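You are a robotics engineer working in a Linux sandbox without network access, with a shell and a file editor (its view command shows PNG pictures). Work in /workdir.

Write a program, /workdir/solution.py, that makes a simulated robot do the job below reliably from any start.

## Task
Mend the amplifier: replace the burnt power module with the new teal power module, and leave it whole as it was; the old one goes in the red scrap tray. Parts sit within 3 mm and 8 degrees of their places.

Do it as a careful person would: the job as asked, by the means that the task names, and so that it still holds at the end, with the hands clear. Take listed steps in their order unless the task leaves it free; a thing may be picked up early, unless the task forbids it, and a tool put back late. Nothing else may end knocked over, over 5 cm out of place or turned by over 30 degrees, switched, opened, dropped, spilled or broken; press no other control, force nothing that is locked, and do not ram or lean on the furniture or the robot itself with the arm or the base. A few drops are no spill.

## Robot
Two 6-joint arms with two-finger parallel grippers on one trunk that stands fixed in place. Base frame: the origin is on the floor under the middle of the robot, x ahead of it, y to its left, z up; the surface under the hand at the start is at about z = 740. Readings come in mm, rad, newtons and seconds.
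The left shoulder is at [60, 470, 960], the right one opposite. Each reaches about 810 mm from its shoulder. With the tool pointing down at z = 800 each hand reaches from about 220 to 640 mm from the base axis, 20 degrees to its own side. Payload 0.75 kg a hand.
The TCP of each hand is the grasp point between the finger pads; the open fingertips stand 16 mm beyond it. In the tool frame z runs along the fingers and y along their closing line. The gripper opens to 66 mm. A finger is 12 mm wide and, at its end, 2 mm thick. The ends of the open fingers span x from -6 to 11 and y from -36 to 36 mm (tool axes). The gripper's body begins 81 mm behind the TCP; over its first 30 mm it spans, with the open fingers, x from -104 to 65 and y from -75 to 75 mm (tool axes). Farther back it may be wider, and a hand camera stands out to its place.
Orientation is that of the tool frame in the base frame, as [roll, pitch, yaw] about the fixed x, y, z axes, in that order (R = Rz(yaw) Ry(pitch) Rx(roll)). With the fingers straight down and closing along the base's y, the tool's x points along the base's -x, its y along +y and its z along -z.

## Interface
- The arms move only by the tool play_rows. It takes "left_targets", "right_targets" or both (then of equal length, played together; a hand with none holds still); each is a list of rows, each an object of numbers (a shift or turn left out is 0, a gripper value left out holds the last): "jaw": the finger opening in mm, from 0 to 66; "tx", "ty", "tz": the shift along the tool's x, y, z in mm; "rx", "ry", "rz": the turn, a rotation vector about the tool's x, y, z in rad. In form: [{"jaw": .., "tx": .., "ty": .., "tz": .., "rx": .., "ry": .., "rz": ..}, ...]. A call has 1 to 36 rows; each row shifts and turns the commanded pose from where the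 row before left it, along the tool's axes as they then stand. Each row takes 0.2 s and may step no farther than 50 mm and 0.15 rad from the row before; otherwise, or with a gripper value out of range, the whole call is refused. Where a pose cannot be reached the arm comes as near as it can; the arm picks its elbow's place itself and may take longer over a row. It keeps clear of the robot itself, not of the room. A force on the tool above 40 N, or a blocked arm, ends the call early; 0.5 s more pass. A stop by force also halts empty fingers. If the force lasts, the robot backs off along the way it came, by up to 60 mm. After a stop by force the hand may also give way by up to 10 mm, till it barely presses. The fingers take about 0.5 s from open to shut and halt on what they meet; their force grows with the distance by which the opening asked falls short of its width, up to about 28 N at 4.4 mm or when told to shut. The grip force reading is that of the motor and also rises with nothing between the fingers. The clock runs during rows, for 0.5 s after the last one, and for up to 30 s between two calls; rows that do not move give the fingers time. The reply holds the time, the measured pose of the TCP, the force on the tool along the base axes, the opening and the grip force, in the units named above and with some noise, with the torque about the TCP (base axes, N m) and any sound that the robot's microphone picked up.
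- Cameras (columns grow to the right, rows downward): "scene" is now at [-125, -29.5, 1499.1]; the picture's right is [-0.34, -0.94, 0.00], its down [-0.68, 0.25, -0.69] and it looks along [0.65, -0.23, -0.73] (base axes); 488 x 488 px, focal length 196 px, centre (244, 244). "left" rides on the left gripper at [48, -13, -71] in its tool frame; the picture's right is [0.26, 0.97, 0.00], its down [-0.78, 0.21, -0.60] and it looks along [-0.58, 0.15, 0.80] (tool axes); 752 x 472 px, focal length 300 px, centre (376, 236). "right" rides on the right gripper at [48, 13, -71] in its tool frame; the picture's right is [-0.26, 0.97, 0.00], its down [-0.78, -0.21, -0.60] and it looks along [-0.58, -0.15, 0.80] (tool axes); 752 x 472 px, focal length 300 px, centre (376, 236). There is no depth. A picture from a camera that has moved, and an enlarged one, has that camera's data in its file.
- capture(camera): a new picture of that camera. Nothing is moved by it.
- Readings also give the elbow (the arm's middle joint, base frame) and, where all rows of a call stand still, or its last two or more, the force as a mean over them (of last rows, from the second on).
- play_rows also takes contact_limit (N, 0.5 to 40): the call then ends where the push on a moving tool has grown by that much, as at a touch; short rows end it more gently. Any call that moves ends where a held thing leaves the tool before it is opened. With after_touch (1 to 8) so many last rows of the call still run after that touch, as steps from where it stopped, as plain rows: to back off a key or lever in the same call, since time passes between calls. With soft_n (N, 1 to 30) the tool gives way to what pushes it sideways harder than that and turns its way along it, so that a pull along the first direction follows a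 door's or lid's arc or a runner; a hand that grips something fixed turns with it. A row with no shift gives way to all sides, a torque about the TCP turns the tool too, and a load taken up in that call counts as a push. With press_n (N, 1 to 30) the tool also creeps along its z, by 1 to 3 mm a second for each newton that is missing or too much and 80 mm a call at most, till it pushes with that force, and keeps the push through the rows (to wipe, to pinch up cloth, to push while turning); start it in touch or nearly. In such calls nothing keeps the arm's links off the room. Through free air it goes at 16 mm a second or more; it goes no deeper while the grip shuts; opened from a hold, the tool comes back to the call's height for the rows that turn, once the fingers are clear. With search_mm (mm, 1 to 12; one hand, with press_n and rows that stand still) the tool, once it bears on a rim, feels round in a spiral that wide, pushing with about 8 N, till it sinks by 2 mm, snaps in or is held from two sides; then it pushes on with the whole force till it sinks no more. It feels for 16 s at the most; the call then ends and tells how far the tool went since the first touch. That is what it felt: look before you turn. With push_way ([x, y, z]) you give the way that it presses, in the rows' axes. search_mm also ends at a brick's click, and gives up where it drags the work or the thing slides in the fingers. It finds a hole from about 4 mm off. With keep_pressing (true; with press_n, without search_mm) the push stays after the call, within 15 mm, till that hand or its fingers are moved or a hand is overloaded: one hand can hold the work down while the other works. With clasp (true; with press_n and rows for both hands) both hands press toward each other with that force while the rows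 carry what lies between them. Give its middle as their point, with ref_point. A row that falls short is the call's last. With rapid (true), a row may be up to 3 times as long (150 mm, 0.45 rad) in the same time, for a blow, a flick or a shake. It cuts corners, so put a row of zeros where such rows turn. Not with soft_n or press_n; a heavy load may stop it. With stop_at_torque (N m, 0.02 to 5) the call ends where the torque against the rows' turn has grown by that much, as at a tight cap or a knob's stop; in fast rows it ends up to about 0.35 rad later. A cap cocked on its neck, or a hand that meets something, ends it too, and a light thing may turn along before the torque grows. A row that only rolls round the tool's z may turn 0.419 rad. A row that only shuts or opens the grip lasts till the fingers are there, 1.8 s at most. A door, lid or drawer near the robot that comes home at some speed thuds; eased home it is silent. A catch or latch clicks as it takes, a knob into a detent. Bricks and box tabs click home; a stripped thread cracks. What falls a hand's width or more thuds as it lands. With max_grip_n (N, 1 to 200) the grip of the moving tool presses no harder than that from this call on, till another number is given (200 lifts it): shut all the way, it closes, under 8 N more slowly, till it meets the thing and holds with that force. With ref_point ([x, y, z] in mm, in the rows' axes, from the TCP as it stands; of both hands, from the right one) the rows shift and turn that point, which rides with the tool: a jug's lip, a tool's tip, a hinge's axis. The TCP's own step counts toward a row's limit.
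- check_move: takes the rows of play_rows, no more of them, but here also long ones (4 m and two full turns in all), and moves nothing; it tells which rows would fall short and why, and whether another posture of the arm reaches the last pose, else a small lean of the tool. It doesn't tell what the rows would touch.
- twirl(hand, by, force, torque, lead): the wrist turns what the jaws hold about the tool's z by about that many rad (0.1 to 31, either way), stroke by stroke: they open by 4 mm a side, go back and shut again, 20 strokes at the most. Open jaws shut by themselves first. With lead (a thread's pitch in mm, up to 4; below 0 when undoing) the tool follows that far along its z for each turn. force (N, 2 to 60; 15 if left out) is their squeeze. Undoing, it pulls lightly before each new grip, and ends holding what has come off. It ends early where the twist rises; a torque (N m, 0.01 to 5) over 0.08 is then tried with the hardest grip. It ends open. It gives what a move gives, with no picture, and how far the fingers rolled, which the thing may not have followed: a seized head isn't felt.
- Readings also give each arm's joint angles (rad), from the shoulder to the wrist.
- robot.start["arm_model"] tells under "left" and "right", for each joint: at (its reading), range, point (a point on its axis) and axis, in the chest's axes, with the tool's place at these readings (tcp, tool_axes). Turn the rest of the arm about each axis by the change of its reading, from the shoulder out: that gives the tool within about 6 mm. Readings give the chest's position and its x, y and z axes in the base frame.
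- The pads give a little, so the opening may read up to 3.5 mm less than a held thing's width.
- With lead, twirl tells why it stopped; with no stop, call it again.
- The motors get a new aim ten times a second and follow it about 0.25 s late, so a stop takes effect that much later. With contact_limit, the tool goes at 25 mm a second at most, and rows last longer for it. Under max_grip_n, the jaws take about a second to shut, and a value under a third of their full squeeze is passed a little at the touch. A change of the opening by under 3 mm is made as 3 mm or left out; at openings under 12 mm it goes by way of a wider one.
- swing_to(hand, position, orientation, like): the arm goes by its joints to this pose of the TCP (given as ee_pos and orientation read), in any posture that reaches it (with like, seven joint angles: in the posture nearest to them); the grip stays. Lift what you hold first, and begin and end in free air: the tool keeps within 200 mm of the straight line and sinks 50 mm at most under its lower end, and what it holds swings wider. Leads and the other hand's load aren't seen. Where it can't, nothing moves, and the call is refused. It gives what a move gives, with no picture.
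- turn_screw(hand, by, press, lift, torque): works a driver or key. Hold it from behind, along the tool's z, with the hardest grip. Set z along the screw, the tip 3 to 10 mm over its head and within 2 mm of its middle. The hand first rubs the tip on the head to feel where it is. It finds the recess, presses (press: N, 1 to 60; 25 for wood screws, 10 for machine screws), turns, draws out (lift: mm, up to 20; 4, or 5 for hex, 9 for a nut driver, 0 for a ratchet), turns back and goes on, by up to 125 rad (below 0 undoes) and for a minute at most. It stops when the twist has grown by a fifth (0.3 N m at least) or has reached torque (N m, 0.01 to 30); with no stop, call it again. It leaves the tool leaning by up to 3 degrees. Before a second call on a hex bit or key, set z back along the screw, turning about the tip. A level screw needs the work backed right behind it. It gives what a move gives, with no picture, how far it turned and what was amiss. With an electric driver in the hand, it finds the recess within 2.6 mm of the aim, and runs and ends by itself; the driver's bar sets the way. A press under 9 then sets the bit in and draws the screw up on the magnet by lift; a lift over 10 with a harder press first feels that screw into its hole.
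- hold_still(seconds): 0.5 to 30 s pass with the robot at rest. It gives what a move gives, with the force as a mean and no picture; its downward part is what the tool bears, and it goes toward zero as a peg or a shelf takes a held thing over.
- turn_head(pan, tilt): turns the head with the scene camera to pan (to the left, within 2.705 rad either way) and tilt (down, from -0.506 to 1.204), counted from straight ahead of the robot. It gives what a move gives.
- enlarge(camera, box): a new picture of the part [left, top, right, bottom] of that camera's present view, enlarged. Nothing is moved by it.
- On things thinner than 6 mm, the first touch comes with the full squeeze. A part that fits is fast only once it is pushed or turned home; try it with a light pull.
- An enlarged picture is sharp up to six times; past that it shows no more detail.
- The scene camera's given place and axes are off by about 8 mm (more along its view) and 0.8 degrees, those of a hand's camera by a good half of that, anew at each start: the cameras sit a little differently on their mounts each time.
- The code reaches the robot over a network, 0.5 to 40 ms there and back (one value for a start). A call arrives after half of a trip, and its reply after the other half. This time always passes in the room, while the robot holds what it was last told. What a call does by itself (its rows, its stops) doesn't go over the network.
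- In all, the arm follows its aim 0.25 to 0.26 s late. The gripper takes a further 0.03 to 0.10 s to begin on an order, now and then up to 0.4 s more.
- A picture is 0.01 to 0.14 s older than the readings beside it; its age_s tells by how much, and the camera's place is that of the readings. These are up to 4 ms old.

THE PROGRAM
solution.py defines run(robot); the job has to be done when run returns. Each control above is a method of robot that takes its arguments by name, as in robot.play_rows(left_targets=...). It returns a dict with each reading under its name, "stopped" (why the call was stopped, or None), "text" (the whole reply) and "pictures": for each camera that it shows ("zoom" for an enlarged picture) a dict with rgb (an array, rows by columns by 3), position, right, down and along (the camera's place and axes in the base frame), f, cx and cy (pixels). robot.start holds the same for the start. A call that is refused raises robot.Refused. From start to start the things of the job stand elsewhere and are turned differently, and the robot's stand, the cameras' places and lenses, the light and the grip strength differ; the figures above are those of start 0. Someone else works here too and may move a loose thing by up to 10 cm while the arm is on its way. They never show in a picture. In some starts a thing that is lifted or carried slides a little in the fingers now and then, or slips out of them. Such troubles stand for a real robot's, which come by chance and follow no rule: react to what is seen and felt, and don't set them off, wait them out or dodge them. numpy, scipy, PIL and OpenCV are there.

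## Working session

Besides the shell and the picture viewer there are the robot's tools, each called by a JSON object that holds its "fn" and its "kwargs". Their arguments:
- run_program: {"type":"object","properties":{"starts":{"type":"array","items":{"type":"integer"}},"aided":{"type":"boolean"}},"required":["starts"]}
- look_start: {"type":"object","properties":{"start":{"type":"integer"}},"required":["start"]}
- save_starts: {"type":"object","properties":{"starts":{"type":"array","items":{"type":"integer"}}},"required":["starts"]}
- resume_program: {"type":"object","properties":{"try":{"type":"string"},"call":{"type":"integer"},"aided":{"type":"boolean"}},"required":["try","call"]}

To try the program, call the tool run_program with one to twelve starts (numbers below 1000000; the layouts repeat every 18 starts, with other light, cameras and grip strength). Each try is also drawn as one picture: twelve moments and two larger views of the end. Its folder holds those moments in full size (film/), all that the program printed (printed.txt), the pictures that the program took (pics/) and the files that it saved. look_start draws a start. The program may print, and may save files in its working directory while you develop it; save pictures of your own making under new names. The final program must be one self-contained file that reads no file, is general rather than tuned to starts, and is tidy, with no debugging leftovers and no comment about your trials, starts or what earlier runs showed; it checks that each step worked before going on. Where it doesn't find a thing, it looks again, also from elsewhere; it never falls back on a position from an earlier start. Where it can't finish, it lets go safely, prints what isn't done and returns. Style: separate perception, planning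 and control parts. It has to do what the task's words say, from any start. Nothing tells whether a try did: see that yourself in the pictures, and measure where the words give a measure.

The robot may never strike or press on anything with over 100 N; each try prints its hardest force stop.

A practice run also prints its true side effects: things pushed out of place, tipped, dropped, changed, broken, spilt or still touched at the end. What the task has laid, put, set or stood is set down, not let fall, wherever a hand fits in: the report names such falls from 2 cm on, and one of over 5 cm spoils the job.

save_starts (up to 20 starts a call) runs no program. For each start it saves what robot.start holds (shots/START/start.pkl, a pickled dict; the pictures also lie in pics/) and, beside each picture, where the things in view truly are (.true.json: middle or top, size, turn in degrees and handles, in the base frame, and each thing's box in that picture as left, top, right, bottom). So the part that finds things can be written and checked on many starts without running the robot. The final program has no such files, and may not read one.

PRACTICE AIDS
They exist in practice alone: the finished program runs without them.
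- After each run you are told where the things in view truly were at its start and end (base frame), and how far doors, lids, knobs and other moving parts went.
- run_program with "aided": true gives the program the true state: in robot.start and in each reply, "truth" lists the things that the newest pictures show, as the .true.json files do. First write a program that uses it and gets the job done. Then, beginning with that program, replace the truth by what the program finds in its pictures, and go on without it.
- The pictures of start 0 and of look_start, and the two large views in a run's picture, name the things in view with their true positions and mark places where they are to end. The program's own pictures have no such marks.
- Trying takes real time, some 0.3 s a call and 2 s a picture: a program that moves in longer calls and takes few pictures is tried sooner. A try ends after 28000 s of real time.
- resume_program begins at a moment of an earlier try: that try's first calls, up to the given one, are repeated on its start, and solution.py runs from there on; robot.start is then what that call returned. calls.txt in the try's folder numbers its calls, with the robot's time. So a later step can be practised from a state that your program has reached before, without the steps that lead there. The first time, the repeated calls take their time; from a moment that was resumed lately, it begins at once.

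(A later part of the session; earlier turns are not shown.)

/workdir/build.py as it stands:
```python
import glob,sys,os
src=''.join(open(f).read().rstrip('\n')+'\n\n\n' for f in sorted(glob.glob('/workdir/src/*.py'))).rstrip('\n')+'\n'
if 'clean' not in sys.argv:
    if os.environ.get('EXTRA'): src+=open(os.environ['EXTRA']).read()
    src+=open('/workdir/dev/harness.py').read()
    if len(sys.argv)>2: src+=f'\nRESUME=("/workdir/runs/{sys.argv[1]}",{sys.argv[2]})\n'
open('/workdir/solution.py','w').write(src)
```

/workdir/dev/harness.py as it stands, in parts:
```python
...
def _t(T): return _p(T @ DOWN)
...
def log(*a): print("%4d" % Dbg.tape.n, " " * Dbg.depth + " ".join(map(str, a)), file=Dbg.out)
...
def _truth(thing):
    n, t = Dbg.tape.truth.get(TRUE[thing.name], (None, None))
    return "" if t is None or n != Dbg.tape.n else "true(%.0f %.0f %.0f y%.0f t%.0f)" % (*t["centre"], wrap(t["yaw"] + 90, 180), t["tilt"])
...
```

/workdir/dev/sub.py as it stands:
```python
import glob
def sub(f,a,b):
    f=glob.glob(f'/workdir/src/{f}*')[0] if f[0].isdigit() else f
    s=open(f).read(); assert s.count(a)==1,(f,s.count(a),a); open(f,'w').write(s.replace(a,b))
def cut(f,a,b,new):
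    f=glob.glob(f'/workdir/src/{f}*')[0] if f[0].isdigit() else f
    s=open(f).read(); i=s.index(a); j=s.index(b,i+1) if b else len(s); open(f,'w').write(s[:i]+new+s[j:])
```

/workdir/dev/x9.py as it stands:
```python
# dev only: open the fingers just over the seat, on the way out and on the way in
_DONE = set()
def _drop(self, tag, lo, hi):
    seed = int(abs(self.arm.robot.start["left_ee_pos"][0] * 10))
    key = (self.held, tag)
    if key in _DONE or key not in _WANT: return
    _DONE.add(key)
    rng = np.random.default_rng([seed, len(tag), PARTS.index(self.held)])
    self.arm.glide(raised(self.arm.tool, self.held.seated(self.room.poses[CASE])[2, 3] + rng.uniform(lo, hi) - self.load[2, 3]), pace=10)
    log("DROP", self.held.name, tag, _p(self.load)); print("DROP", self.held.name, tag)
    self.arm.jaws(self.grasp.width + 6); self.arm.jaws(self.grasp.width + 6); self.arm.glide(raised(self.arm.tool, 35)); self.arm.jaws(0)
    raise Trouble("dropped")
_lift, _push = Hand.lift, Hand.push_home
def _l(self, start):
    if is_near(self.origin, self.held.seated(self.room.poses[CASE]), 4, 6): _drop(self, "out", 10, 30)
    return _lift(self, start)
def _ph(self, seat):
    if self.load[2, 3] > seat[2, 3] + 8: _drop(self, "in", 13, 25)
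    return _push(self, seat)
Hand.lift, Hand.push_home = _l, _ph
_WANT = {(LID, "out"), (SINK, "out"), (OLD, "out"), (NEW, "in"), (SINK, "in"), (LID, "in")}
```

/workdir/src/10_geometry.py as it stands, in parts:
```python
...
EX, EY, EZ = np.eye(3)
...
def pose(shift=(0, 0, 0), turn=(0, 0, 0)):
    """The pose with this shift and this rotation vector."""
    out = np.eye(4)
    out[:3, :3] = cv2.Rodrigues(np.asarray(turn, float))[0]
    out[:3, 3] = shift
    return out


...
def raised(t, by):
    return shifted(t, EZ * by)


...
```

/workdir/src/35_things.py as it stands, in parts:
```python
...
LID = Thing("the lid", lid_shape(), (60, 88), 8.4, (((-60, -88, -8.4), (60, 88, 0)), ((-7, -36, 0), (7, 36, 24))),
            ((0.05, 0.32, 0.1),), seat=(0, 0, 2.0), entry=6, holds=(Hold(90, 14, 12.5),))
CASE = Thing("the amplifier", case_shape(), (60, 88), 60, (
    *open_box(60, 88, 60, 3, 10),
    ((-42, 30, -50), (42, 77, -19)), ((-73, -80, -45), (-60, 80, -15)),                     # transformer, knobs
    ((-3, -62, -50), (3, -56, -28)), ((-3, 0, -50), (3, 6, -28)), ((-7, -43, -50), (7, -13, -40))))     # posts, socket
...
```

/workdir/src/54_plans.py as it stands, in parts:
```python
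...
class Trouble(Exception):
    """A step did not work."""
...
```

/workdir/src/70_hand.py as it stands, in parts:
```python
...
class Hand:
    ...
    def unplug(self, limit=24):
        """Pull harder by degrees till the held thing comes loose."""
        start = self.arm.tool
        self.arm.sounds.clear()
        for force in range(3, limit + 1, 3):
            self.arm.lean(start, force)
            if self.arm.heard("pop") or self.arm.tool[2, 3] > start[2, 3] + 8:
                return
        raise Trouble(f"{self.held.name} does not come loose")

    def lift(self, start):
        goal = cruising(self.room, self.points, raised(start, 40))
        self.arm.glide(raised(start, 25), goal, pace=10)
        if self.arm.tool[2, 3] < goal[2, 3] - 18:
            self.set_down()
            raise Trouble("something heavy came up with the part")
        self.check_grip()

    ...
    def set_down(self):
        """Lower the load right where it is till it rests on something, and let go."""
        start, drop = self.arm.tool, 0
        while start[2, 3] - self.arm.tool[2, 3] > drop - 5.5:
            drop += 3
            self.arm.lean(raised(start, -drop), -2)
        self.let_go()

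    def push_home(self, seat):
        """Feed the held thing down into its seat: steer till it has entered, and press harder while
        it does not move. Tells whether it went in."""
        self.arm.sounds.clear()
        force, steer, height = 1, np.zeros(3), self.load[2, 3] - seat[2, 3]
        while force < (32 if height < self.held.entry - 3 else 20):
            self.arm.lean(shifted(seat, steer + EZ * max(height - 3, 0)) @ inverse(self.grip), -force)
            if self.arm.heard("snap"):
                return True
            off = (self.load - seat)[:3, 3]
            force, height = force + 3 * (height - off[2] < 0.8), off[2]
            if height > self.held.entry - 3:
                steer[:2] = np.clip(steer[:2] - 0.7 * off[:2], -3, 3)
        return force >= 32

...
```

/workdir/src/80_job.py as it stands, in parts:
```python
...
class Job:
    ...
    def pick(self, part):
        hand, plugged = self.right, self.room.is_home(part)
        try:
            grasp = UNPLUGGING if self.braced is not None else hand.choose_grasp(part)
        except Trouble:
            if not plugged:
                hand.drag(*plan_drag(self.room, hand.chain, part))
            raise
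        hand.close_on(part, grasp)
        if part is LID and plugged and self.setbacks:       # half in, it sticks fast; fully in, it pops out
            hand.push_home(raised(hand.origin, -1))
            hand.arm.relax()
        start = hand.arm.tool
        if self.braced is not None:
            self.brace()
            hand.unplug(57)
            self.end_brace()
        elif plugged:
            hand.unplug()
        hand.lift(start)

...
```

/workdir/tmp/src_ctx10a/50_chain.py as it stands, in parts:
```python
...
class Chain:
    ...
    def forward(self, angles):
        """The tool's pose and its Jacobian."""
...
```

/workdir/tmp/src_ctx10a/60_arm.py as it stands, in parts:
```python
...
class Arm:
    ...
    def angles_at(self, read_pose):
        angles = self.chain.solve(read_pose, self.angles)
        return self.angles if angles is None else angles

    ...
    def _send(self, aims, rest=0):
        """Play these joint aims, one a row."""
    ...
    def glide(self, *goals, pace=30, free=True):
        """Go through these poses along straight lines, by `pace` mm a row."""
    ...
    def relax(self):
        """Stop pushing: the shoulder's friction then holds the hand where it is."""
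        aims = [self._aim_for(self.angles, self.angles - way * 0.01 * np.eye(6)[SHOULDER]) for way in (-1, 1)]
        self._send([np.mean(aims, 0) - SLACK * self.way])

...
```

{"fn": "run_program", "kwargs": {"starts": [189,181,182,183,184,186], "aided": true}}

```text
start 189: the program ran to its end; ended at 503 s after 524 calls; force stops 0; side effects: none; picture: runs/047_start189/film.png
truly, at the start (base frame, mm): teal power module middle [314.0, -347.0, 750.0], turned 61.0 degrees; amplifier lid middle [355.0, -30.0, 810.0], turned -90.0 degrees; red scrap tray top [425.0, -300.0, 744.0], turned -90.0 degrees; amplifier middle [349.0, -30.0, 770.0], turned -90.0 degrees; module carrier middle [285.0, -245.0, 746.0], turned -90.0 degrees; red scrap tray middle [425.0, -300.0, 753.0], turned -90.0 degrees; leaflet middle [611.0, 26.0, 873.0], turned -106.0 degrees
truly, at the end (base frame, mm): teal power module middle [314.0, -347.0, 750.0], turned 61.0 degrees; amplifier lid middle [373.0, -7.0, 810.0], turned -89.0 degrees; red scrap tray top [425.0, -300.0, 744.0], turned -90.0 degrees; red scrap tray middle [425.0, -300.0, 753.0], turned -90.0 degrees; module carrier middle [285.0, -245.0, 746.0], turned -90.0 degrees; amplifier middle [367.0, -7.0, 770.0], turned -89.0 degrees
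DROP the lid out
take off the lid: dropped
take off the lid: the lid does not come loose
take off the lid: something heavy came up with the part
Not done: take off the lid; take off the heat sink; put the burnt module in the scrap tray; fit the new module; refit the heat sink; refit the lid

start 181: the program ran to its end; ended at 518 s after 551 calls; force stops 3, the hardest at 40 N; side effects: none; picture: runs/047_start181/film.png
truly, at the start (base frame, mm): teal power module middle [530.0, -176.0, 750.0], turned 20.0 degrees; amplifier lid middle [455.0, -30.0, 810.0], turned -90.0 degrees; red scrap tray top [525.0, -300.0, 744.0], turned -90.0 degrees; module carrier middle [385.0, -245.0, 746.0], turned -90.0 degrees; red scrap tray middle [525.0, -300.0, 753.0], turned -90.0 degrees; amplifier middle [449.0, -30.0, 770.0], turned -90.0 degrees; leaflet middle [742.0, -54.0, 873.0], turned -93.0 degrees
truly, at the end (base frame, mm): teal power module middle [530.0, -176.0, 750.0], turned 20.0 degrees; amplifier lid middle [447.0, -47.0, 810.0], turned -90.0 degrees; red scrap tray top [525.0, -300.0, 744.0], turned -90.0 degrees; module carrier middle [385.0, -245.0, 746.0], turned -90.0 degrees; red scrap tray middle [525.0, -300.0, 753.0], turned -90.0 degrees; amplifier middle [441.0, -47.0, 770.0], turned -90.0 degrees
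DROP the lid out
take off the lid: dropped
take off the lid: the lid does not come loose
take off the lid: stopped in row 2 (right hand): the force on the tool passed its limit at 40 N (the readings are from after the stop); the commanded pose is now the measured one
take off the lid: something heavy came up with the part
Not done: take off the lid; take off the heat sink; put the burnt module in the scrap tray; fit the new module; refit the heat sink; refit the lid

start 182: the program ran to its end; ended at 476 s after 480 calls; force stops 2, the hardest at 40 N; side effects: none; picture: runs/047_start182/film.png
truly, at the start (base frame, mm): teal power module middle [420.0, -188.0, 750.0], turned -107.0 degrees; amplifier lid middle [405.0, -30.0, 810.0], turned -90.0 degrees; red scrap tray top [475.0, -300.0, 744.0], turned -90.0 degrees; amplifier middle [399.0, -30.0, 770.0], turned -90.0 degrees; module carrier middle [335.0, -245.0, 746.0], turned -90.0 degrees; leaflet middle [655.0, -100.0, 873.0], turned -91.0 degrees; red scrap tray middle [475.0, -300.0, 753.0], turned -90.0 degrees
truly, at the end (base frame, mm): teal power module middle [420.0, -188.0, 750.0], turned -107.0 degrees; amplifier lid middle [417.0, -34.0, 810.0], turned -88.0 degrees; red scrap tray top [475.0, -300.0, 744.0], turned -90.0 degrees; module carrier middle [335.0, -245.0, 746.0], turned -90.0 degrees; red scrap tray middle [475.0, -300.0, 753.0], turned -90.0 degrees; amplifier middle [411.0, -34.0, 770.0], turned -88.0 degrees
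DROP the lid out
take off the lid: dropped
take off the lid: the lid does not come loose
take off the lid: stopped in row 2 (right hand): the force on the tool passed its limit at 40 N (the readings are from after the stop); the commanded pose is now the measured one
take off the lid: something heavy came up with the part
Not done: take off the lid; take off the heat sink; put the burnt module in the scrap tray; fit the new module; refit the heat sink; refit the lid

start 183: the program ran to its end; ended at 538 s after 556 calls; force stops 1, the hardest at 40 N; side effects: none; picture: runs/047_start183/film.png
truly, at the start (base frame, mm): teal power module middle [419.0, -162.0, 750.0], turned -146.0 degrees; amplifier lid middle [455.0, -30.0, 810.0], turned -90.0 degrees; red scrap tray top [525.0, -300.0, 744.0], turned -90.0 degrees; amplifier middle [449.0, -30.0, 770.0], turned -90.0 degrees; module carrier middle [385.0, -245.0, 746.0], turned -90.0 degrees; red scrap tray middle [525.0, -300.0, 753.0], turned -90.0 degrees; leaflet middle [750.0, -113.0, 873.0], turned -75.0 degrees
truly, at the end (base frame, mm): teal power module middle [410.0, -191.0, 751.0], turned 154.0 degrees; amplifier lid middle [425.0, -68.0, 810.0], turned -90.0 degrees; red scrap tray top [525.0, -300.0, 744.0], turned -90.0 degrees; module carrier middle [384.0, -247.0, 746.0], turned -91.0 degrees; red scrap tray middle [525.0, -300.0, 753.0], turned -90.0 degrees
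DROP the lid out
take off the lid: dropped
take off the lid: something heavy came up with the part
take off the lid: the lid does not come loose
take off the lid: stopped in row 2 (right hand): the force on the tool passed its limit at 40 N (the readings are from after the stop); the commanded pose is now the measured one
Not done: take off the lid; take off the heat sink; put the burnt module in the scrap tray; fit the new module; refit the heat sink; refit the lid

start 184: the program ran to its end; ended at 545 s after 554 calls; force stops 3, the hardest at 40 N; side effects: none; picture: runs/047_start184/film.png
truly, at the start (base frame, mm): teal power module middle [288.0, -157.0, 750.0], turned 135.0 degrees; amplifier lid middle [405.0, -30.0, 810.0], turned -90.0 degrees; red scrap tray top [475.0, -300.0, 744.0], turned -90.0 degrees; amplifier middle [399.0, -30.0, 770.0], turned -90.0 degrees; red scrap tray middle [475.0, -300.0, 753.0], turned -90.0 degrees; module carrier middle [335.0, -245.0, 746.0], turned -90.0 degrees; leaflet middle [685.0, -87.0, 873.0], turned -94.0 degrees
truly, at the end (base frame, mm): teal power module middle [285.0, -159.0, 750.0], turned 117.0 degrees; amplifier lid middle [394.0, -79.0, 810.0], turned -99.0 degrees; red scrap tray top [475.0, -300.0, 744.0], turned -90.0 degrees; module carrier middle [335.0, -245.0, 746.0], turned -90.0 degrees; red scrap tray middle [475.0, -300.0, 753.0], turned -90.0 degrees
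DROP the lid out
take off the lid: dropped
take off the lid: something heavy came up with the part
take off the lid: the lid does not come loose
Not done: take off the lid; take off the heat sink; put the burnt module in the scrap tray; fit the new module; refit the heat sink; refit the lid

start 186: the program ran to its end; ended at 497 s after 509 calls; force stops 2, the hardest at 40 N; side effects: none; picture: runs/047_start186/film.png
truly, at the start (base frame, mm): teal power module middle [428.0, -198.0, 750.0], turned -10.0 degrees; amplifier lid middle [405.0, -30.0, 810.0], turned -90.0 degrees; red scrap tray top [475.0, -300.0, 744.0], turned -90.0 degrees; amplifier middle [399.0, -30.0, 770.0], turned -90.0 degrees; module carrier middle [335.0, -245.0, 746.0], turned -90.0 degrees; red scrap tray middle [475.0, -300.0, 753.0], turned -90.0 degrees
truly, at the end (base frame, mm): teal power module middle [428.0, -198.0, 750.0], turned -10.0 degrees; amplifier lid middle [397.0, -41.0, 810.0], turned -90.0 degrees; red scrap tray top [475.0, -300.0, 744.0], turned -90.0 degrees; module carrier middle [335.0, -245.0, 746.0], turned -90.0 degrees; red scrap tray middle [475.0, -300.0, 753.0], turned -90.0 degrees; amplifier middle [391.0, -41.0, 770.0], turned -90.0 degrees
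DROP the lid out
take off the lid: dropped
take off the lid: the lid does not come loose
take off the lid: stopped in row 2 (right hand): the force on the tool passed its limit at 40 N (the readings are from after the stop); the commanded pose is now the measured one
take off the lid: something heavy came up with the part
Not done: take off the lid; take off the heat sink; put the burnt module in the scrap tray; fit the new module; refit the heat sink; refit the lid
```

```bash
cd /workdir; awk '$1>=28 && $1<=150' runs/047_start182/log.txt | grep -v "jaws\|let_go\|back_off\|settle\|r glide" | sed 's/  */ /g' | cut -c1-150 | head -100; sed -n 30,45p runs/047_start182/calls.txt
```

```text
 35 spot lid [420.8 -41.0 801.5 y-1.3 t0.2] (0.9, 210) 1 true(405 -30 810 y0 t0)
 37 unplug
 38 r lean 3 [421.0 -38.5 824.6 y88.3 t0.5] miss 0.1 0.1 -0.1 0.1 -0.0 0.0 F [ 8 10 -10] w 13.5
 39 r lean 6 [421.7 -37.5 828.3 y88.4 t0.3] miss -0.6 -0.9 -3.7 -0.1 0.2 -0.1 F [-1 -1 -7] w 13.5 pop
 39 lift T[421.1 -38.4 824.5 y88.3 t0.4]
 40 DROP the lid out [421.6 -40.7 827.9 y-1.6 t0.3]
 44 !! lift Trouble('dropped')
 44 recover
 44 end_brace
 49 set_aside lid
 49 observe lid
 52 spot lid [421.0 -41.3 802.7 y-1.5 t0.0] (1.0, 423) 1 true(405 -30 811 y0 t0)
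 52 pick lid
 53 grasp[0.0 2.8 21.5 y90.0 t0.0] w14 o28 True
 53 close_on lid grasp[0.0 2.8 21.5 y90.0 t0.0] w14 o28 True
 56 spot lid [420.9 -41.2 803.0 y-1.4 t0.1] (0.97, 227) 1 true(405 -30 811 y0 t0)
 61 spot lid [420.7 -41.3 802.8 y-1.3 t0.1] (0.88, 201) 1 true(405 -30 811 y0 t0)
 62 push_home [420.7 -41.3 801.8 y-1.3 t0.0]
 63 r lean -1 [420.8 -38.6 823.2 y88.7 t0.2] miss -0.4 0.0 -1.1 0.0 -0.0 -0.2 F [3 4 7] w 13.5
 64 r lean -4 [420.9 -38.9 823.3 y88.7 t0.2] miss -0.5 0.3 -1.2 0.0 -0.0 -0.2 F [ 0 0 10] w 13.5
 65 r lean -7 [420.9 -38.8 823.3 y88.7 t0.1] miss -0.5 0.3 -1.2 0.0 0.1 -0.2 F [-11 -12 9] w 13.5
 66 r lean -10 [421.1 -38.7 823.2 y88.7 t0.0] miss -0.7 0.2 -1.1 -0.1 0.1 -0.2 F [-8 -8 14] w 13.5
 67 r lean -13 [421.1 -38.7 823.2 y88.7 t0.0] miss -0.7 0.2 -1.1 -0.1 0.1 -0.2 F [-2 -3 16] w 13.5
 68 r lean -16 [421.1 -38.7 822.1 y88.7 t0.1] miss -0.7 0.2 -0.1 -0.1 0.2 -0.2 F [ 8 11 22] w 13.5 snap
 69 unplug
 70 r lean 3 [420.9 -39.3 822.5 y88.8 t0.4] miss -0.3 0.2 -0.0 0.1 -0.0 -0.0 F [ -2 -3 -12] w 13.5
 71 r lean 6 [421.1 -39.0 823.8 y88.8 t0.2] miss -0.5 -0.1 -1.3 -0.0 0.0 -0.0 F [ -5 -7 -14] w 13.5
 72 r lean 9 [421.9 -38.4 824.3 y88.8 t0.2] miss -1.3 -0.7 -1.8 -0.1 0.1 -0.0 F [ 7 9 -13] w 13.5
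 73 r lean 12 [422.4 -37.8 827.2 y88.7 t0.1] miss -1.7 -1.3 -4.7 -0.2 0.2 -0.0 F [ -3 -2 -14] w 13.5
 74 r lean 15 [423.6 -36.8 828.7 y88.7 t0.4] miss -2.9 -2.3 -6.2 -0.5 0.4 -0.0 F [ 15 18 -13] w 13.5
 75 r lean 18 [423.7 -36.8 829.0 y88.7 t0.4] miss -3.0 -2.3 -6.5 -0.5 0.4 -0.0 F [ 7 9 -15] w 13.5
 76 r lean 21 [424.3 -36.5 829.5 y88.7 t0.6] miss -3.6 -2.5 -7.0 -0.6 0.7 -0.0 F [ 11 14 -16] w 13.5
 77 r lean 24 [424.6 -36.2 829.9 y88.7 t0.7] miss -3.9 -2.8 -7.4 -0.6 0.7 -0.0 F [ 12 13 -17] w 13.5
 77 !! unplug Trouble('the lid does not come loose')
 77 recover
 77 end_brace
 79 park
 82 !! glide Trouble('stopped in row 3 (right hand): the force on the tool passed its limit at 40 N (the readings are from after the stop); the comman
 82 set_down
 83 r lean -2 [416.2 -56.5 819.0 y89.3 t4.0] miss -0.7 -1.9 -3.0 -0.0 0.0 0.0 F [ -9 -13 -3] w 10.9
 84 r lean -2 [416.9 -56.0 818.6 y89.6 t3.7] miss -1.4 -2.4 -5.6 -0.2 0.2 -0.2 F [ -9 -12 0] w 10.9
 90 set_aside lid
 90 observe lid
 93 spot lid [420.4 -51.1 801.7 y-0.1 t0.3] (1.0, 336) 1 true(404 -40 810 y1 t0)
 93 pick lid
 94 grasp[0.0 2.8 21.5 y90.0 t0.0] w14 o28 True
 94 close_on lid grasp[0.0 2.8 21.5 y90.0 t0.0] w14 o28 True
 97 spot lid [419.9 -51.2 801.8 y0.0 t0.1] (0.95, 238) 1 true(404 -40 810 y1 t0)
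 103 spot lid [419.9 -51.2 801.7 y-0.1 t0.1] (0.88, 202) 1 true(404 -40 810 y1 t0)
 104 push_home [419.9 -51.2 800.7 y-0.1 t0.0]
 105 r lean -1 [420.0 -47.9 822.2 y90.0 t0.3] miss -0.2 0.0 -0.9 0.0 -0.0 0.0 F [10 11 12] w 13.5
 106 r lean -4 [420.0 -47.9 822.2 y90.0 t0.1] miss -0.2 -0.0 -0.9 -0.1 0.1 -0.0 F [-4 -4 10] w 13.5
 107 r lean -7 [420.0 -47.9 822.2 y90.1 t0.2] miss -0.2 -0.0 -0.8 0.0 0.2 -0.1 F [ 0 1 13] w 13.5
 108 r lean -10 [420.1 -48.0 822.1 y90.1 t0.1] miss -0.3 0.1 -0.8 -0.1 0.3 -0.1 F [ 7 10 18] w 13.5
 109 r lean -13 [420.0 -48.0 822.2 y90.1 t0.1] miss -0.2 0.1 -0.9 -0.1 0.3 -0.1 F [-6 -7 15] w 13.5
 110 r lean -16 [420.0 -48.0 822.1 y90.1 t0.1] miss -0.2 0.1 -0.8 -0.1 0.3 -0.1 F [ 0 1 19] w 13.5
 111 r lean -19 [420.0 -48.0 822.0 y90.1 t0.1] miss -0.2 0.1 -0.7 -0.1 0.3 -0.1 F [ 6 8 22] w 13.5
 112 r lean -22 [420.0 -48.1 821.9 y90.1 t0.1] miss -0.2 0.2 -0.6 -0.1 0.3 -0.1 F [ 3 4 23] w 13.5
 113 r lean -25 [419.9 -48.3 821.2 y90.0 t0.2] miss -0.1 0.4 0.1 -0.0 0.3 0.0 F [-8 -8 23] w 11.7
 114 r lean -28 [419.9 -48.3 821.1 y90.0 t0.1] miss -0.2 0.4 0.2 -0.1 0.3 0.0 F [ 4 7 31] w 11.7
 115 r lean -31 [420.0 -48.5 819.5 y90.0 t0.2] miss -0.3 0.6 1.8 -0.0 0.3 0.0 F [ 3 3 28] w 11.2
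 116 r lean -31 [420.0 -48.5 819.4 y90.0 t0.1] miss -0.3 0.6 2.0 -0.0 0.2 0.0 F [ 2 3 28] w 11.2
 117 unplug
 118 r lean 3 [419.9 -48.4 819.4 y89.9 t0.1] miss 0.0 -0.0 0.0 -0.0 -0.0 -0.0 F [13 16 -9] w 11.2
 119 r lean 6 [419.8 -48.6 819.6 y89.9 t0.2] miss 0.1 0.2 -0.2 0.1 0.0 0.0 F [ 2 2 -12] w 11.2
 120 r lean 9 [420.0 -48.6 820.0 y89.9 t0.1] miss -0.1 0.2 -0.5 0.1 0.1 0.0 F [ 9 10 -13] w 11.2
 121 r lean 12 [421.0 -47.6 820.7 y89.9 t0.3] miss -1.1 -0.8 -1.2 -0.3 0.3 -0.0 F [ 5 6 -14] w 11.2
 122 r lean 15 [420.4 -47.9 821.7 y89.9 t0.2] miss -0.5 -0.5 -2.2 -0.1 0.2 0.0 F [ 8 8 -15] w 11.2
 123 r lean 18 [421.2 -47.5 822.1 y89.9 t0.4] miss -1.3 -0.9 -2.7 -0.3 0.4 0.0 F [ 14 16 -16] w 11.2
 124 r lean 21 [422.1 -46.7 824.0 y90.0 t0.5] miss -2.2 -1.7 -4.6 -0.4 0.5 -0.1 F [ 6 5 -18] w 11.2
 125 r lean 24 [422.5 -46.2 825.0 y90.0 t0.6] miss -2.5 -2.2 -5.6 -0.4 0.6 -0.1 F [ 7 8 -19] w 11.2
 125 !! unplug Trouble('the lid does not come loose')
 125 recover
 128 end_brace
 131 set_aside lid
 131 observe lid
 134 spot lid [422.1 -49.4 802.1 y0.2 t0.3] (1.0, 357) 1 true(406 -38 810 y2 t0)
 134 pick lid
 135 grasp[0.0 2.8 21.5 y90.0 t0.0] w14 o28 True
 135 close_on lid grasp[0.0 2.8 21.5 y90.0 t0.0] w14 o28 True
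 138 spot lid [421.5 -49.4 801.9 y0.2 t0.0] (0.96, 219) 1 true(406 -38 810 y2 t0)
 142 spot lid [421.5 -49.5 801.8 y0.2 t0.2] (0.87, 202) 1 true(406 -38 810 y2 t0)
 143 push_home [421.5 -49.5 800.8 y0.2 t0.0]
 144 r lean -1 [421.6 -46.6 821.7 y90.2 t0.2] miss -0.3 -0.0 -0.8 -0.0 0.1 0.1 F [ 7 9 10] w 12.0
 145 r lean -4 [421.6 -46.6 821.7 y90.2 t0.2] miss -0.3 -0.0 -0.8 -0.0 0.1 0.1 F [-3 -5 8] w 12.0
 146 r lean -7 [421.6 -46.6 821.7 y90.2 t0.2] miss -0.3 -0.0 -0.8 -0.0 0.1 0.1 F [-6 -7 10] w 12.0
 147 r lean -10 [421.6 -46.6 821.7 y90.2 t0.2] miss -0.3 -0.0 -0.8 -0.0 0.1 0.1 F [-6 -8 12] w 12.0
 148 r lean -13 [421.6 -46.6 821.5 y90.2 t0.3] miss -0.3 0.0 -0.7 0.1 0.0 0.1 F [ 7 7 19] w 12.0
 149 r lean -16 [421.6 -46.6 821.6 y90.2 t0.2] miss -0.3 -0.0 -0.7 -0.0 0.1 0.1 F [ 0 -1 19] w 12.0
 150 r lean -19 [421.7 -46.7 821.5 y90.3 t0.1] miss -0.4 0.1 -0.6 -0.1 0.2 0.1 F [11 11 25] w 12.0
30 35.2 s play_rows
31 36.3 s play_rows
32 37.2 s play_rows
33 38.1 s play_rows
34 39.1 s play_rows
35 39.1 s capture
36 40.3 s play_rows
37 41.2 s play_rows
38 42.2 s play_rows
39 43.1 s play_rows
40 44.5 s play_rows
41 45.4 s play_rows
42 46.1 s play_rows
43 47.3 s play_rows
44 48.2 s play_rows
45 49.1 s play_rows
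```

```bash
cd /workdir; awk '$1>=322 && $1<=334' runs/046_start182/log.txt | sed 's/  */ /g' | cut -c1-170; ls runs/047_start182/pics | head -30; ls runs/045_start182/pics | grep -i left | head
```

```text
 322 r jaws [425.5 -35.6 823.8 y90.2 t0.1] miss F [-12 -14 0] w 13.5
 322 lift T[425.5 -35.6 823.8 y90.2 t0.1]
 323 r glide [421.4 -41.6 836.0 y90.2 t2.7] miss 4.0 6.0 27.8 2.1 -1.8 0.1 F [ 6 7 -19] w 13.5
 324 grip 0.1 0.6 0.5 0.3 -0.2 -0.2 load [420.9 -44.5 815.2 y0.0 t2.4] true(405 -33 824 y1 t2)
 324 park
 327 !! glide Trouble('stopped in row 3 (right hand): the force on the tool passed its limit at 40 N (the readings are from after the stop); the commanded pose is now the
 327 recover
 327 end_brace
 328 r glide [417.7 -49.3 851.3 y89.9 t5.8] miss -1.1 -2.2 9.4 0.6 -0.6 0.4 F [ 16 18 -22] w 11.2
 329 park
 332 !! glide Trouble('stopped in row 20 (right hand): the force on the tool passed its limit at 42 N (the readings are from after the stop); the commanded pose is now th
 332 set_down
 333 r lean -2 [348.1 -492.4 825.3 y90.7 t4.1] miss -0.5 0.1 -2.8 0.0 0.3 -0.0 F [ 5 0 14] w 11.2
 334 r lean -2 [348.9 -492.3 824.9 y90.9 t4.0] miss -1.3 0.0 -5.3 -0.0 0.6 -0.2 F [ 0 0 25] w 11.2
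000_left.json
000_left.png
000_right.json
000_right.png
000_scene.json
000_scene.png
006_zoom.json
006_zoom.png
009_right.json
009_right.png
011_right.json
011_right.png
014_right.json
014_right.png
016_right.json
016_right.png
019_right.json
019_right.png
021_right.json
021_right.png
025_right.json
025_right.png
029_right.json
029_right.png
041_right.json
041_right.png
060_right.json
060_right.png
065_right.json
065_right.png
000_left.json
000_left.png
105_left.json
105_left.png
107_left.json
107_left.png
110_left.json
110_left.png
112_left.json
112_left.png
```

```bash
cd /workdir; python3 -c "
import cv2,numpy as np
a=[cv2.imread(f) for f in ['runs/047_start182/pics/014_right.png','runs/045_start182/pics/110_left.png','runs/047_start182/pics/016_right.png','runs/047_start182/pics/041_right.png']]
a=[(255*(i/255.)**0.7).astype('u1') for i in a]
cv2.imwrite('tmp/v.png',np.vstack([np.hstack(a[:2]),np.hstack(a[2:])]))"
```

```text
(no output)
```

View /workdir/tmp/v.png

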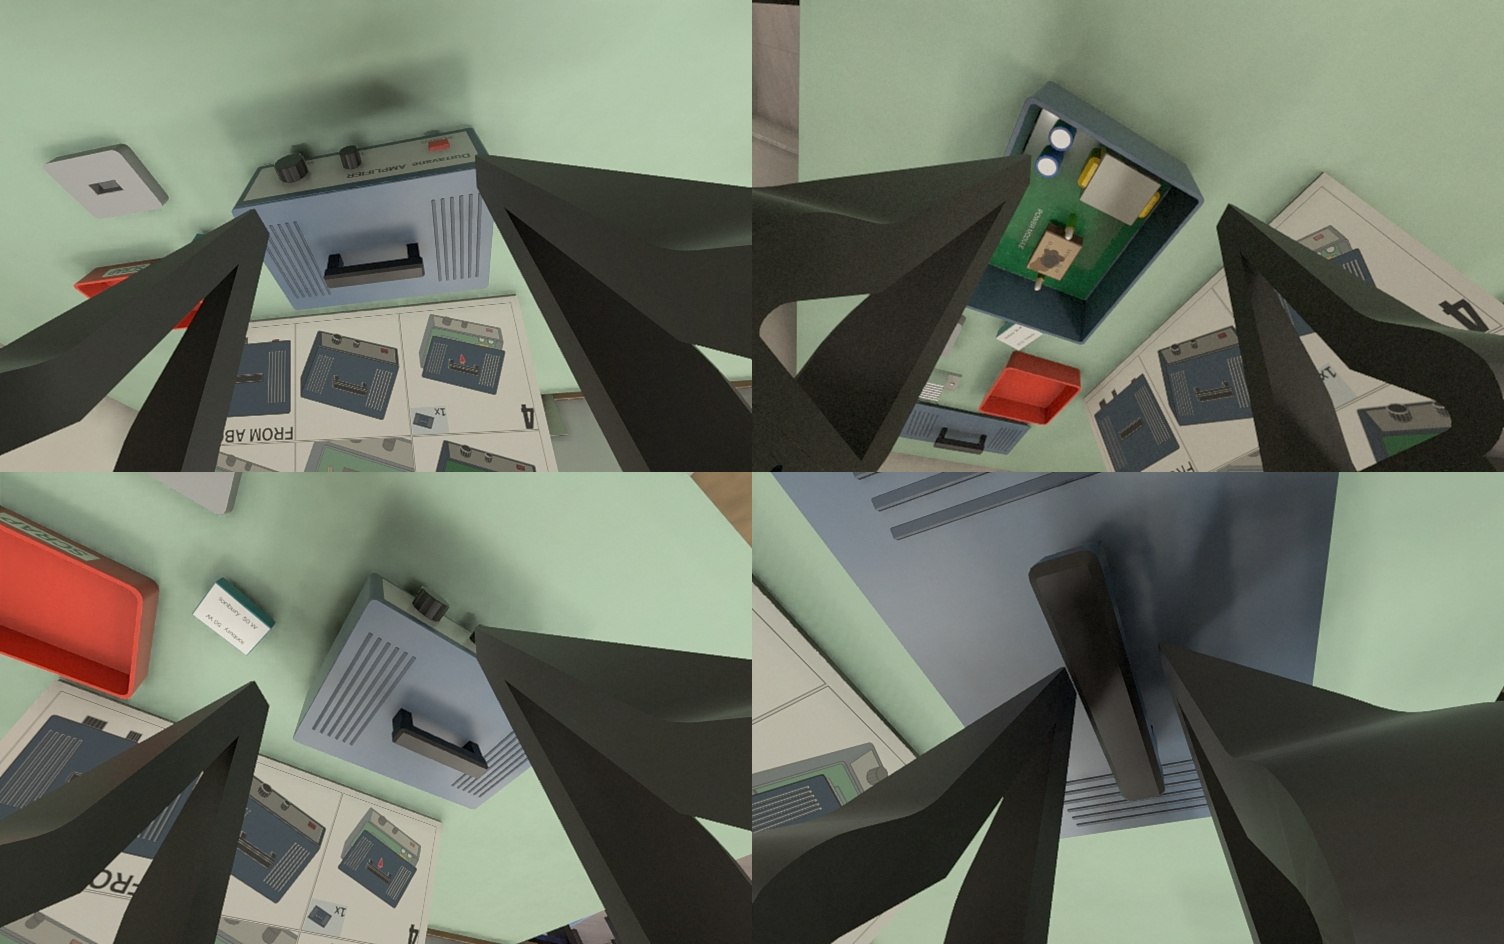

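```bash
cd /workdir; cat dev/x9.py > dev/x10.py; cat >> dev/x10.py <<'EOF'
def _exp(self, seat):
    arm = self.arm; start = arm.tool; arm.sounds.clear()
    def look(tag):
        self.eye.look(); log("EXP", tag, _t(arm.tool), arm.force.round(), arm.sounds, _truth(LID), _truth(CASE))
    def back():
        arm.glide(start, pace=6, free=False); look("back")
    for axis, name in ((EY, "y"), (-EY, "-y"), (EX, "x"), (-EX, "-x")):
        for deg, up in ((3, 5), (6, 10), (9, 15)):
            goal = raised(start, up); goal[:3, :3] = pose(turn=axis * np.radians(deg))[:3, :3] @ start[:3, :3]
            arm.glide(goal, pace=10, free=False); look(f"{name} {deg}")
            if arm.sounds: raise SystemExit
        back()
    for up in (15, 25, 40):
        try:
            here = arm.aim.copy()
            far = arm.angles_at(raised(arm.chain.forward(here)[0], up))
            arm._send([far, here], rest=1)
        except Trouble as e: log(e)
        look(f"jerk {up}")
        if arm.sounds: raise SystemExit
        back()
    raise SystemExit
Hand.push_home = _exp
EOF
EXTRA=dev/x10.py python3 build.py 047_start182 62
```

```text
(no output)
```

{"fn": "resume_program", "kwargs": {"try": "047_start182", "call": 62, "aided": true}}

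```text
start 182: the program ran to its end; ended at 102 s after 44 calls; force stops 0; side effects: amp lid is still touched; picture: runs/048_start182/film.png
truly, at the start (base frame, mm): teal power module middle [420.0, -188.0, 750.0], turned -107.0 degrees; amplifier lid middle [405.0, -30.0, 810.0], turned -90.0 degrees; red scrap tray top [475.0, -300.0, 744.0], turned -90.0 degrees; amplifier middle [399.0, -30.0, 770.0], turned -90.0 degrees; module carrier middle [335.0, -245.0, 746.0], turned -90.0 degrees; leaflet middle [655.0, -100.0, 873.0], turned -91.0 degrees; red scrap tray middle [475.0, -300.0, 753.0], turned -90.0 degrees
truly, at the end (base frame, mm): teal power module middle [420.0, -188.0, 750.0], turned -107.0 degrees; amplifier lid middle [405.0, -30.0, 811.0], turned -90.0 degrees; red scrap tray top [475.0, -300.0, 744.0], turned -90.0 degrees; amplifier middle [399.0, -30.0, 770.0], turned -90.0 degrees; module carrier middle [335.0, -245.0, 746.0], turned -90.0 degrees; leaflet middle [655.0, -100.0, 873.0], turned -91.0 degrees; red scrap tray middle [475.0, -300.0, 753.0], turned -90.0 degrees
DROP the lid out
take off the lid: dropped
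```

```bash
cd /workdir; ls runs | tail -2; grep "EXP\|Trace\|Error" runs/048_start182/log.txt | sed 's/  */ /g' | cut -c1-170
```

```text
047_start189
048_start182
 64 EXP y 3 [420.4 -39.1 827.3 y88.9 t3.1] [-14.0 -16.0 -1.0] [] true(404 -31 815 y0 t3) true(399 -30 770 y0 t0)
 66 EXP y 6 [420.1 -39.1 832.1 y89.0 t6.1] [-15.0 -17.0 -1.0] [] true(403 -30 820 y0 t6) true(399 -30 770 y0 t0)
 68 EXP y 9 [420.8 -39.0 836.5 y89.0 t9.3] [-16.0 -17.0 -1.0] [] true(403 -30 825 y0 t9) true(399 -30 770 y0 t0)
 70 EXP back [421.1 -38.5 823.7 y88.8 t0.6] [15.0 18.0 -3.0] [] true(405 -30 812 y0 t0) true(399 -30 770 y0 t0)
 72 EXP -y 3 [420.4 -38.6 827.5 y89.0 t2.4] [10.0 14.0 -3.0] [] true(405 -30 813 y0 t1) true(399 -30 770 y0 t0)
 74 EXP -y 6 [420.4 -39.2 832.3 y88.9 t5.5] [12.0 14.0 -4.0] [] true(406 -30 817 y0 t4) true(399 -30 770 y0 t0)
 76 EXP -y 9 [420.7 -38.8 836.4 y89.0 t8.3] [14.0 17.0 -4.0] [] true(407 -30 821 y0 t7) true(399 -30 770 y0 t0)
 78 EXP back [421.2 -38.0 826.4 y88.7 t0.3] [-13.0 -16.0 2.0] [] true(405 -30 811 y0 t0) true(399 -30 770 y0 t0)
 80 EXP x 3 [420.7 -39.1 827.7 y88.9 t2.4] [15.0 17.0 -4.0] [] true(405 -30 813 y0 t1) true(399 -30 770 y0 t0)
 82 EXP x 6 [421.0 -38.5 832.2 y88.9 t5.4] [14.0 17.0 -4.0] [] true(405 -29 817 y0 t4) true(399 -30 770 y0 t0)
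 84 EXP x 9 [421.1 -38.8 837.5 y89.0 t8.5] [14.0 17.0 -4.0] [] true(405 -28 822 y0 t8) true(399 -30 770 y0 t0)
 86 EXP back [421.1 -38.3 825.8 y88.8 t0.2] [-13.0 -16.0 3.0] [] true(405 -30 811 y0 t0) true(399 -30 770 y0 t0)
 88 EXP -x 3 [420.9 -38.1 829.0 y88.9 t2.8] [-13.0 -16.0 0.0] [] true(405 -30 814 y0 t2) true(399 -30 770 y0 t0)
 90 EXP -x 6 [420.7 -38.9 832.7 y88.8 t6.0] [-15.0 -18.0 -1.0] [] true(405 -32 819 y0 t5) true(399 -30 770 y0 t0)
 92 EXP -x 9 [420.6 -39.1 837.6 y88.8 t9.2] [-15.0 -19.0 -1.0] [] true(405 -32 824 y0 t9) true(399 -30 770 y0 t0)
 94 EXP back [421.4 -38.6 826.6 y88.7 t0.5] [14.0 16.0 -1.0] [] true(405 -30 812 y0 t1) true(399 -30 770 y0 t0)
 96 EXP jerk 15 [421.4 -38.5 826.2 y88.7 t0.3] [13.0 17.0 -1.0] [] true(405 -30 812 y0 t0) true(399 -30 770 y0 t0)
 98 EXP back [421.1 -38.5 826.2 y88.9 t0.3] [-0.0 -2.0 4.0] [] true(405 -30 811 y0 t0) true(399 -30 770 y0 t0)
 100 EXP jerk 25 [421.0 -38.4 826.0 y88.7 t0.4] [5.0 4.0 8.0] [] true(405 -30 811 y0 t0) true(399 -30 770 y0 t0)
 102 EXP back [421.1 -38.4 826.2 y88.8 t0.3] [ 0.0 -1.0 -6.0] [] true(405 -30 812 y0 t0) true(399 -30 770 y0 t0)
 104 EXP jerk 40 [422.0 -37.1 833.5 y88.9 t0.5] [ 9.0 12.0 -1.0] [] true(406 -28 819 y0 t1) true(399 -30 770 y0 t0)
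 106 EXP back [421.0 -38.7 826.1 y88.8 t0.0] [-11.0 -12.0 3.0] [] true(405 -30 811 y0 t0) true(399 -30 770 y0 t0)
```

```bash
cd /workdir; cat dev/x9.py > dev/x10.py; cat >> dev/x10.py <<'EOF'
def _exp(self, seat):
    arm = self.arm; start = arm.tool; arm.sounds.clear()
    def look(tag):
        self.eye.look(); log("EXP", tag, _t(arm.tool), arm.force.round(), arm.sounds, _truth(LID), _truth(CASE))
    def back():
        arm.glide(start, pace=6, free=False); look("back")
    def lever():
      for axis, name in ((EY, "y"), (-EY, "-y"), (EX, "x"), (-EX, "-x")):
        for deg, up in ((3, 5), (6, 10), (9, 15)):
            goal = raised(start, up); goal[:3, :3] = pose(turn=axis * np.radians(deg))[:3, :3] @ start[:3, :3]
            arm.glide(goal, pace=10, free=False); look(f"{name} {deg}")
        back()
        if arm.sounds: return
    for up in (5, 10, 20):
        arm.glide(raised(start, up), pace=10, free=False); look(f"straight {up}")
    back()
    _push(self, seat); arm.relax(); look("pushed"); arm.sounds.clear(); start = arm.tool
    for up in (5, 10, 20):
        arm.glide(raised(start, up), pace=10, free=False); look(f"straight {up}")
    back()
    lever()
    raise SystemExit
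Hand.push_home = _exp
EOF
EXTRA=dev/x10.py python3 build.py 047_start182 62
```

```text
(no output)
```

{"fn": "resume_program", "kwargs": {"try": "047_start182", "call": 62, "aided": true}}

```text
start 182: the program ran to its end; ended at 109 s after 55 calls; force stops 0; side effects: amp lid is still touched; picture: runs/049_start182/film.png
truly, at the start (base frame, mm): teal power module middle [420.0, -188.0, 750.0], turned -107.0 degrees; amplifier lid middle [405.0, -30.0, 810.0], turned -90.0 degrees; red scrap tray top [475.0, -300.0, 744.0], turned -90.0 degrees; amplifier middle [399.0, -30.0, 770.0], turned -90.0 degrees; module carrier middle [335.0, -245.0, 746.0], turned -90.0 degrees; leaflet middle [655.0, -100.0, 873.0], turned -91.0 degrees; red scrap tray middle [475.0, -300.0, 753.0], turned -90.0 degrees
truly, at the end (base frame, mm): teal power module middle [420.0, -188.0, 750.0], turned -107.0 degrees; amplifier lid middle [405.0, -34.0, 810.0], turned -90.0 degrees; red scrap tray top [475.0, -300.0, 744.0], turned -90.0 degrees; amplifier middle [399.0, -34.0, 770.0], turned -90.0 degrees; module carrier middle [335.0, -245.0, 746.0], turned -90.0 degrees; leaflet middle [655.0, -100.0, 873.0], turned -91.0 degrees; red scrap tray middle [475.0, -300.0, 753.0], turned -90.0 degrees
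DROP the lid out
take off the lid: dropped
```

```bash
cd /workdir; grep "EXP\|Trace\|Error\|!!" runs/049_start182/log.txt | sed 's/  */ /g' | cut -c1-170
```

```text
 44 !! lift Trouble('dropped')
 64 EXP straight 5 [420.6 -38.9 825.1 y88.7 t0.6] [ 1.0 2.0 -8.0] [] true(405 -30 813 y0 t0) true(399 -30 770 y0 t0)
 66 EXP straight 10 [419.9 -40.3 829.3 y88.8 t0.9] [ 1.0 1.0 -8.0] [] true(404 -32 817 y0 t0) true(399 -30 770 y0 t0)
 68 EXP straight 20 [421.1 -38.9 843.0 y88.7 t0.4] [ 9.0 11.0 -5.0] [] true(405 -30 831 y0 t0) true(399 -30 770 y0 t0)
 70 EXP back [421.0 -38.7 824.7 y88.9 t0.5] [1.0 2.0 3.0] [] true(405 -30 813 y0 t0) true(399 -30 770 y0 t0)
 77 EXP pushed [420.5 -38.7 822.3 y88.8 t0.3] [-12.0 -14.0 -9.0] ['snap'] true(405 -30 810 y0 t0) true(399 -30 770 y0 t0)
 79 EXP straight 5 [419.4 -40.8 824.3 y88.8 t1.0] [ -7.0 -9.0 -12.0] [] true(404 -32 812 y0 t1) true(397 -33 772 y0 t1)
 81 EXP straight 10 [419.3 -40.7 826.7 y88.7 t1.1] [ -5.0 -8.0 -13.0] [] true(403 -32 815 y0 t1) true(397 -33 774 y0 t1)
 83 EXP straight 20 [418.0 -41.9 827.8 y88.8 t1.8] [ 3.0 2.0 -15.0] [] true(402 -34 816 y0 t2) true(396 -35 776 y0 t2)
 85 EXP back [418.8 -41.3 822.2 y88.9 t1.4] [ 0.0 -0.0 10.0] [] true(403 -33 810 y0 t0) true(397 -33 770 y0 t0)
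 87 EXP y 3 [418.9 -40.9 821.9 y88.9 t3.7] [-17.0 -20.0 -2.0] [] true(403 -33 810 y0 t0) true(397 -33 770 y0 t0)
 89 EXP y 6 [419.6 -41.3 822.4 y89.2 t6.7] [-16.0 -19.0 -6.0] [] true(404 -33 811 y0 t0) true(397 -33 771 y0 t0)
 91 EXP y 9 [418.9 -41.9 825.1 y88.9 t9.9] [-20.0 -20.0 -8.0] [] true(402 -33 813 y0 t2) true(395 -34 773 y0 t2)
 93 EXP back [418.7 -40.2 821.1 y89.1 t1.3] [12.0 14.0 -0.0] [] true(403 -32 810 y0 t0) true(397 -32 770 y0 t0)
 95 EXP -y 3 [418.6 -40.2 821.0 y89.0 t2.1] [15.0 16.0 -6.0] [] true(403 -32 810 y0 t0) true(397 -32 770 y0 t0)
 97 EXP -y 6 [418.1 -40.2 821.1 y89.1 t4.7] [15.0 19.0 -9.0] [] true(403 -32 810 y0 t0) true(397 -32 770 y0 t0)
 99 EXP -y 9 [415.9 -40.2 822.3 y89.1 t7.0] [ 15.0 21.0 -12.0] [] true(401 -32 812 y0 t2) true(396 -32 771 y0 t2)
 101 EXP back [417.9 -40.0 820.6 y89.1 t1.2] [-17.0 -20.0 1.0] [] true(402 -32 811 y0 t0) true(395 -32 770 y0 t0)
 103 EXP x 3 [417.5 -39.9 819.4 y89.0 t2.0] [13.0 16.0 -6.0] [] true(401 -32 810 y0 t0) true(395 -32 770 y0 t0)
 105 EXP x 6 [417.5 -40.8 819.9 y88.8 t4.8] [ 15.0 19.0 -10.0] [] true(401 -32 811 y0 t0) true(396 -32 770 y0 t0)
 107 EXP x 9 [416.7 -41.7 819.9 y89.2 t7.3] [ 18.0 21.0 -11.0] [] true(401 -33 811 y1 t0) true(395 -33 771 y1 t0)
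 109 EXP back [420.0 -41.3 819.5 y89.4 t1.1] [-10.0 -14.0 3.0] [] true(404 -33 811 y1 t0) true(398 -33 770 y1 t0)
 111 EXP -x 3 [419.4 -39.9 820.9 y89.2 t3.4] [-15.0 -19.0 -4.0] [] true(404 -32 812 y1 t1) true(398 -33 772 y1 t1)
 113 EXP -x 6 [418.1 -39.8 823.3 y89.0 t6.6] [-16.0 -19.0 -6.0] [] true(402 -32 815 y0 t3) true(396 -34 775 y0 t3)
 115 EXP -x 9 [417.9 -39.7 826.2 y89.0 t9.7] [-17.0 -22.0 -7.0] [] true(402 -32 818 y0 t6) true(396 -36 778 y0 t6)
 117 EXP back [420.6 -42.3 819.0 y88.8 t1.4] [13.0 14.0 -3.0] [] true(405 -34 810 y0 t0) true(399 -34 770 y0 t0)
```

```bash
cd /workdir; cat > tmp/ed.py <<'EOF'
from sub import *
sub('80','''        if part is LID and plugged and self.setbacks:       # half in, it sticks fast; fully in, it pops out
            hand.push_home(raised(hand.origin, -1))
            hand.arm.relax()
''','')
sub('70','''        raise Trouble(f"{self.held.name} does not come loose")''','''        self.give_up("does not come loose")''')
sub('70','''            self.set_down()
            raise Trouble("something heavy came up with the part")
''','''            self.give_up("brings something heavy up with it")
''')
sub('70','''    def push_home(self, seat):''','''    def give_up(self, why):
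        trouble = Trouble(f"{self.held.name} {why}")
        self.set_down()
        raise trouble

    def push_home(self, seat):''')
EOF
PYTHONPATH=$PYTHONPATH:dev:. python3 tmp/ed.py; EXTRA=dev/x9.py python3 build.py
```

```text
(no output)
```

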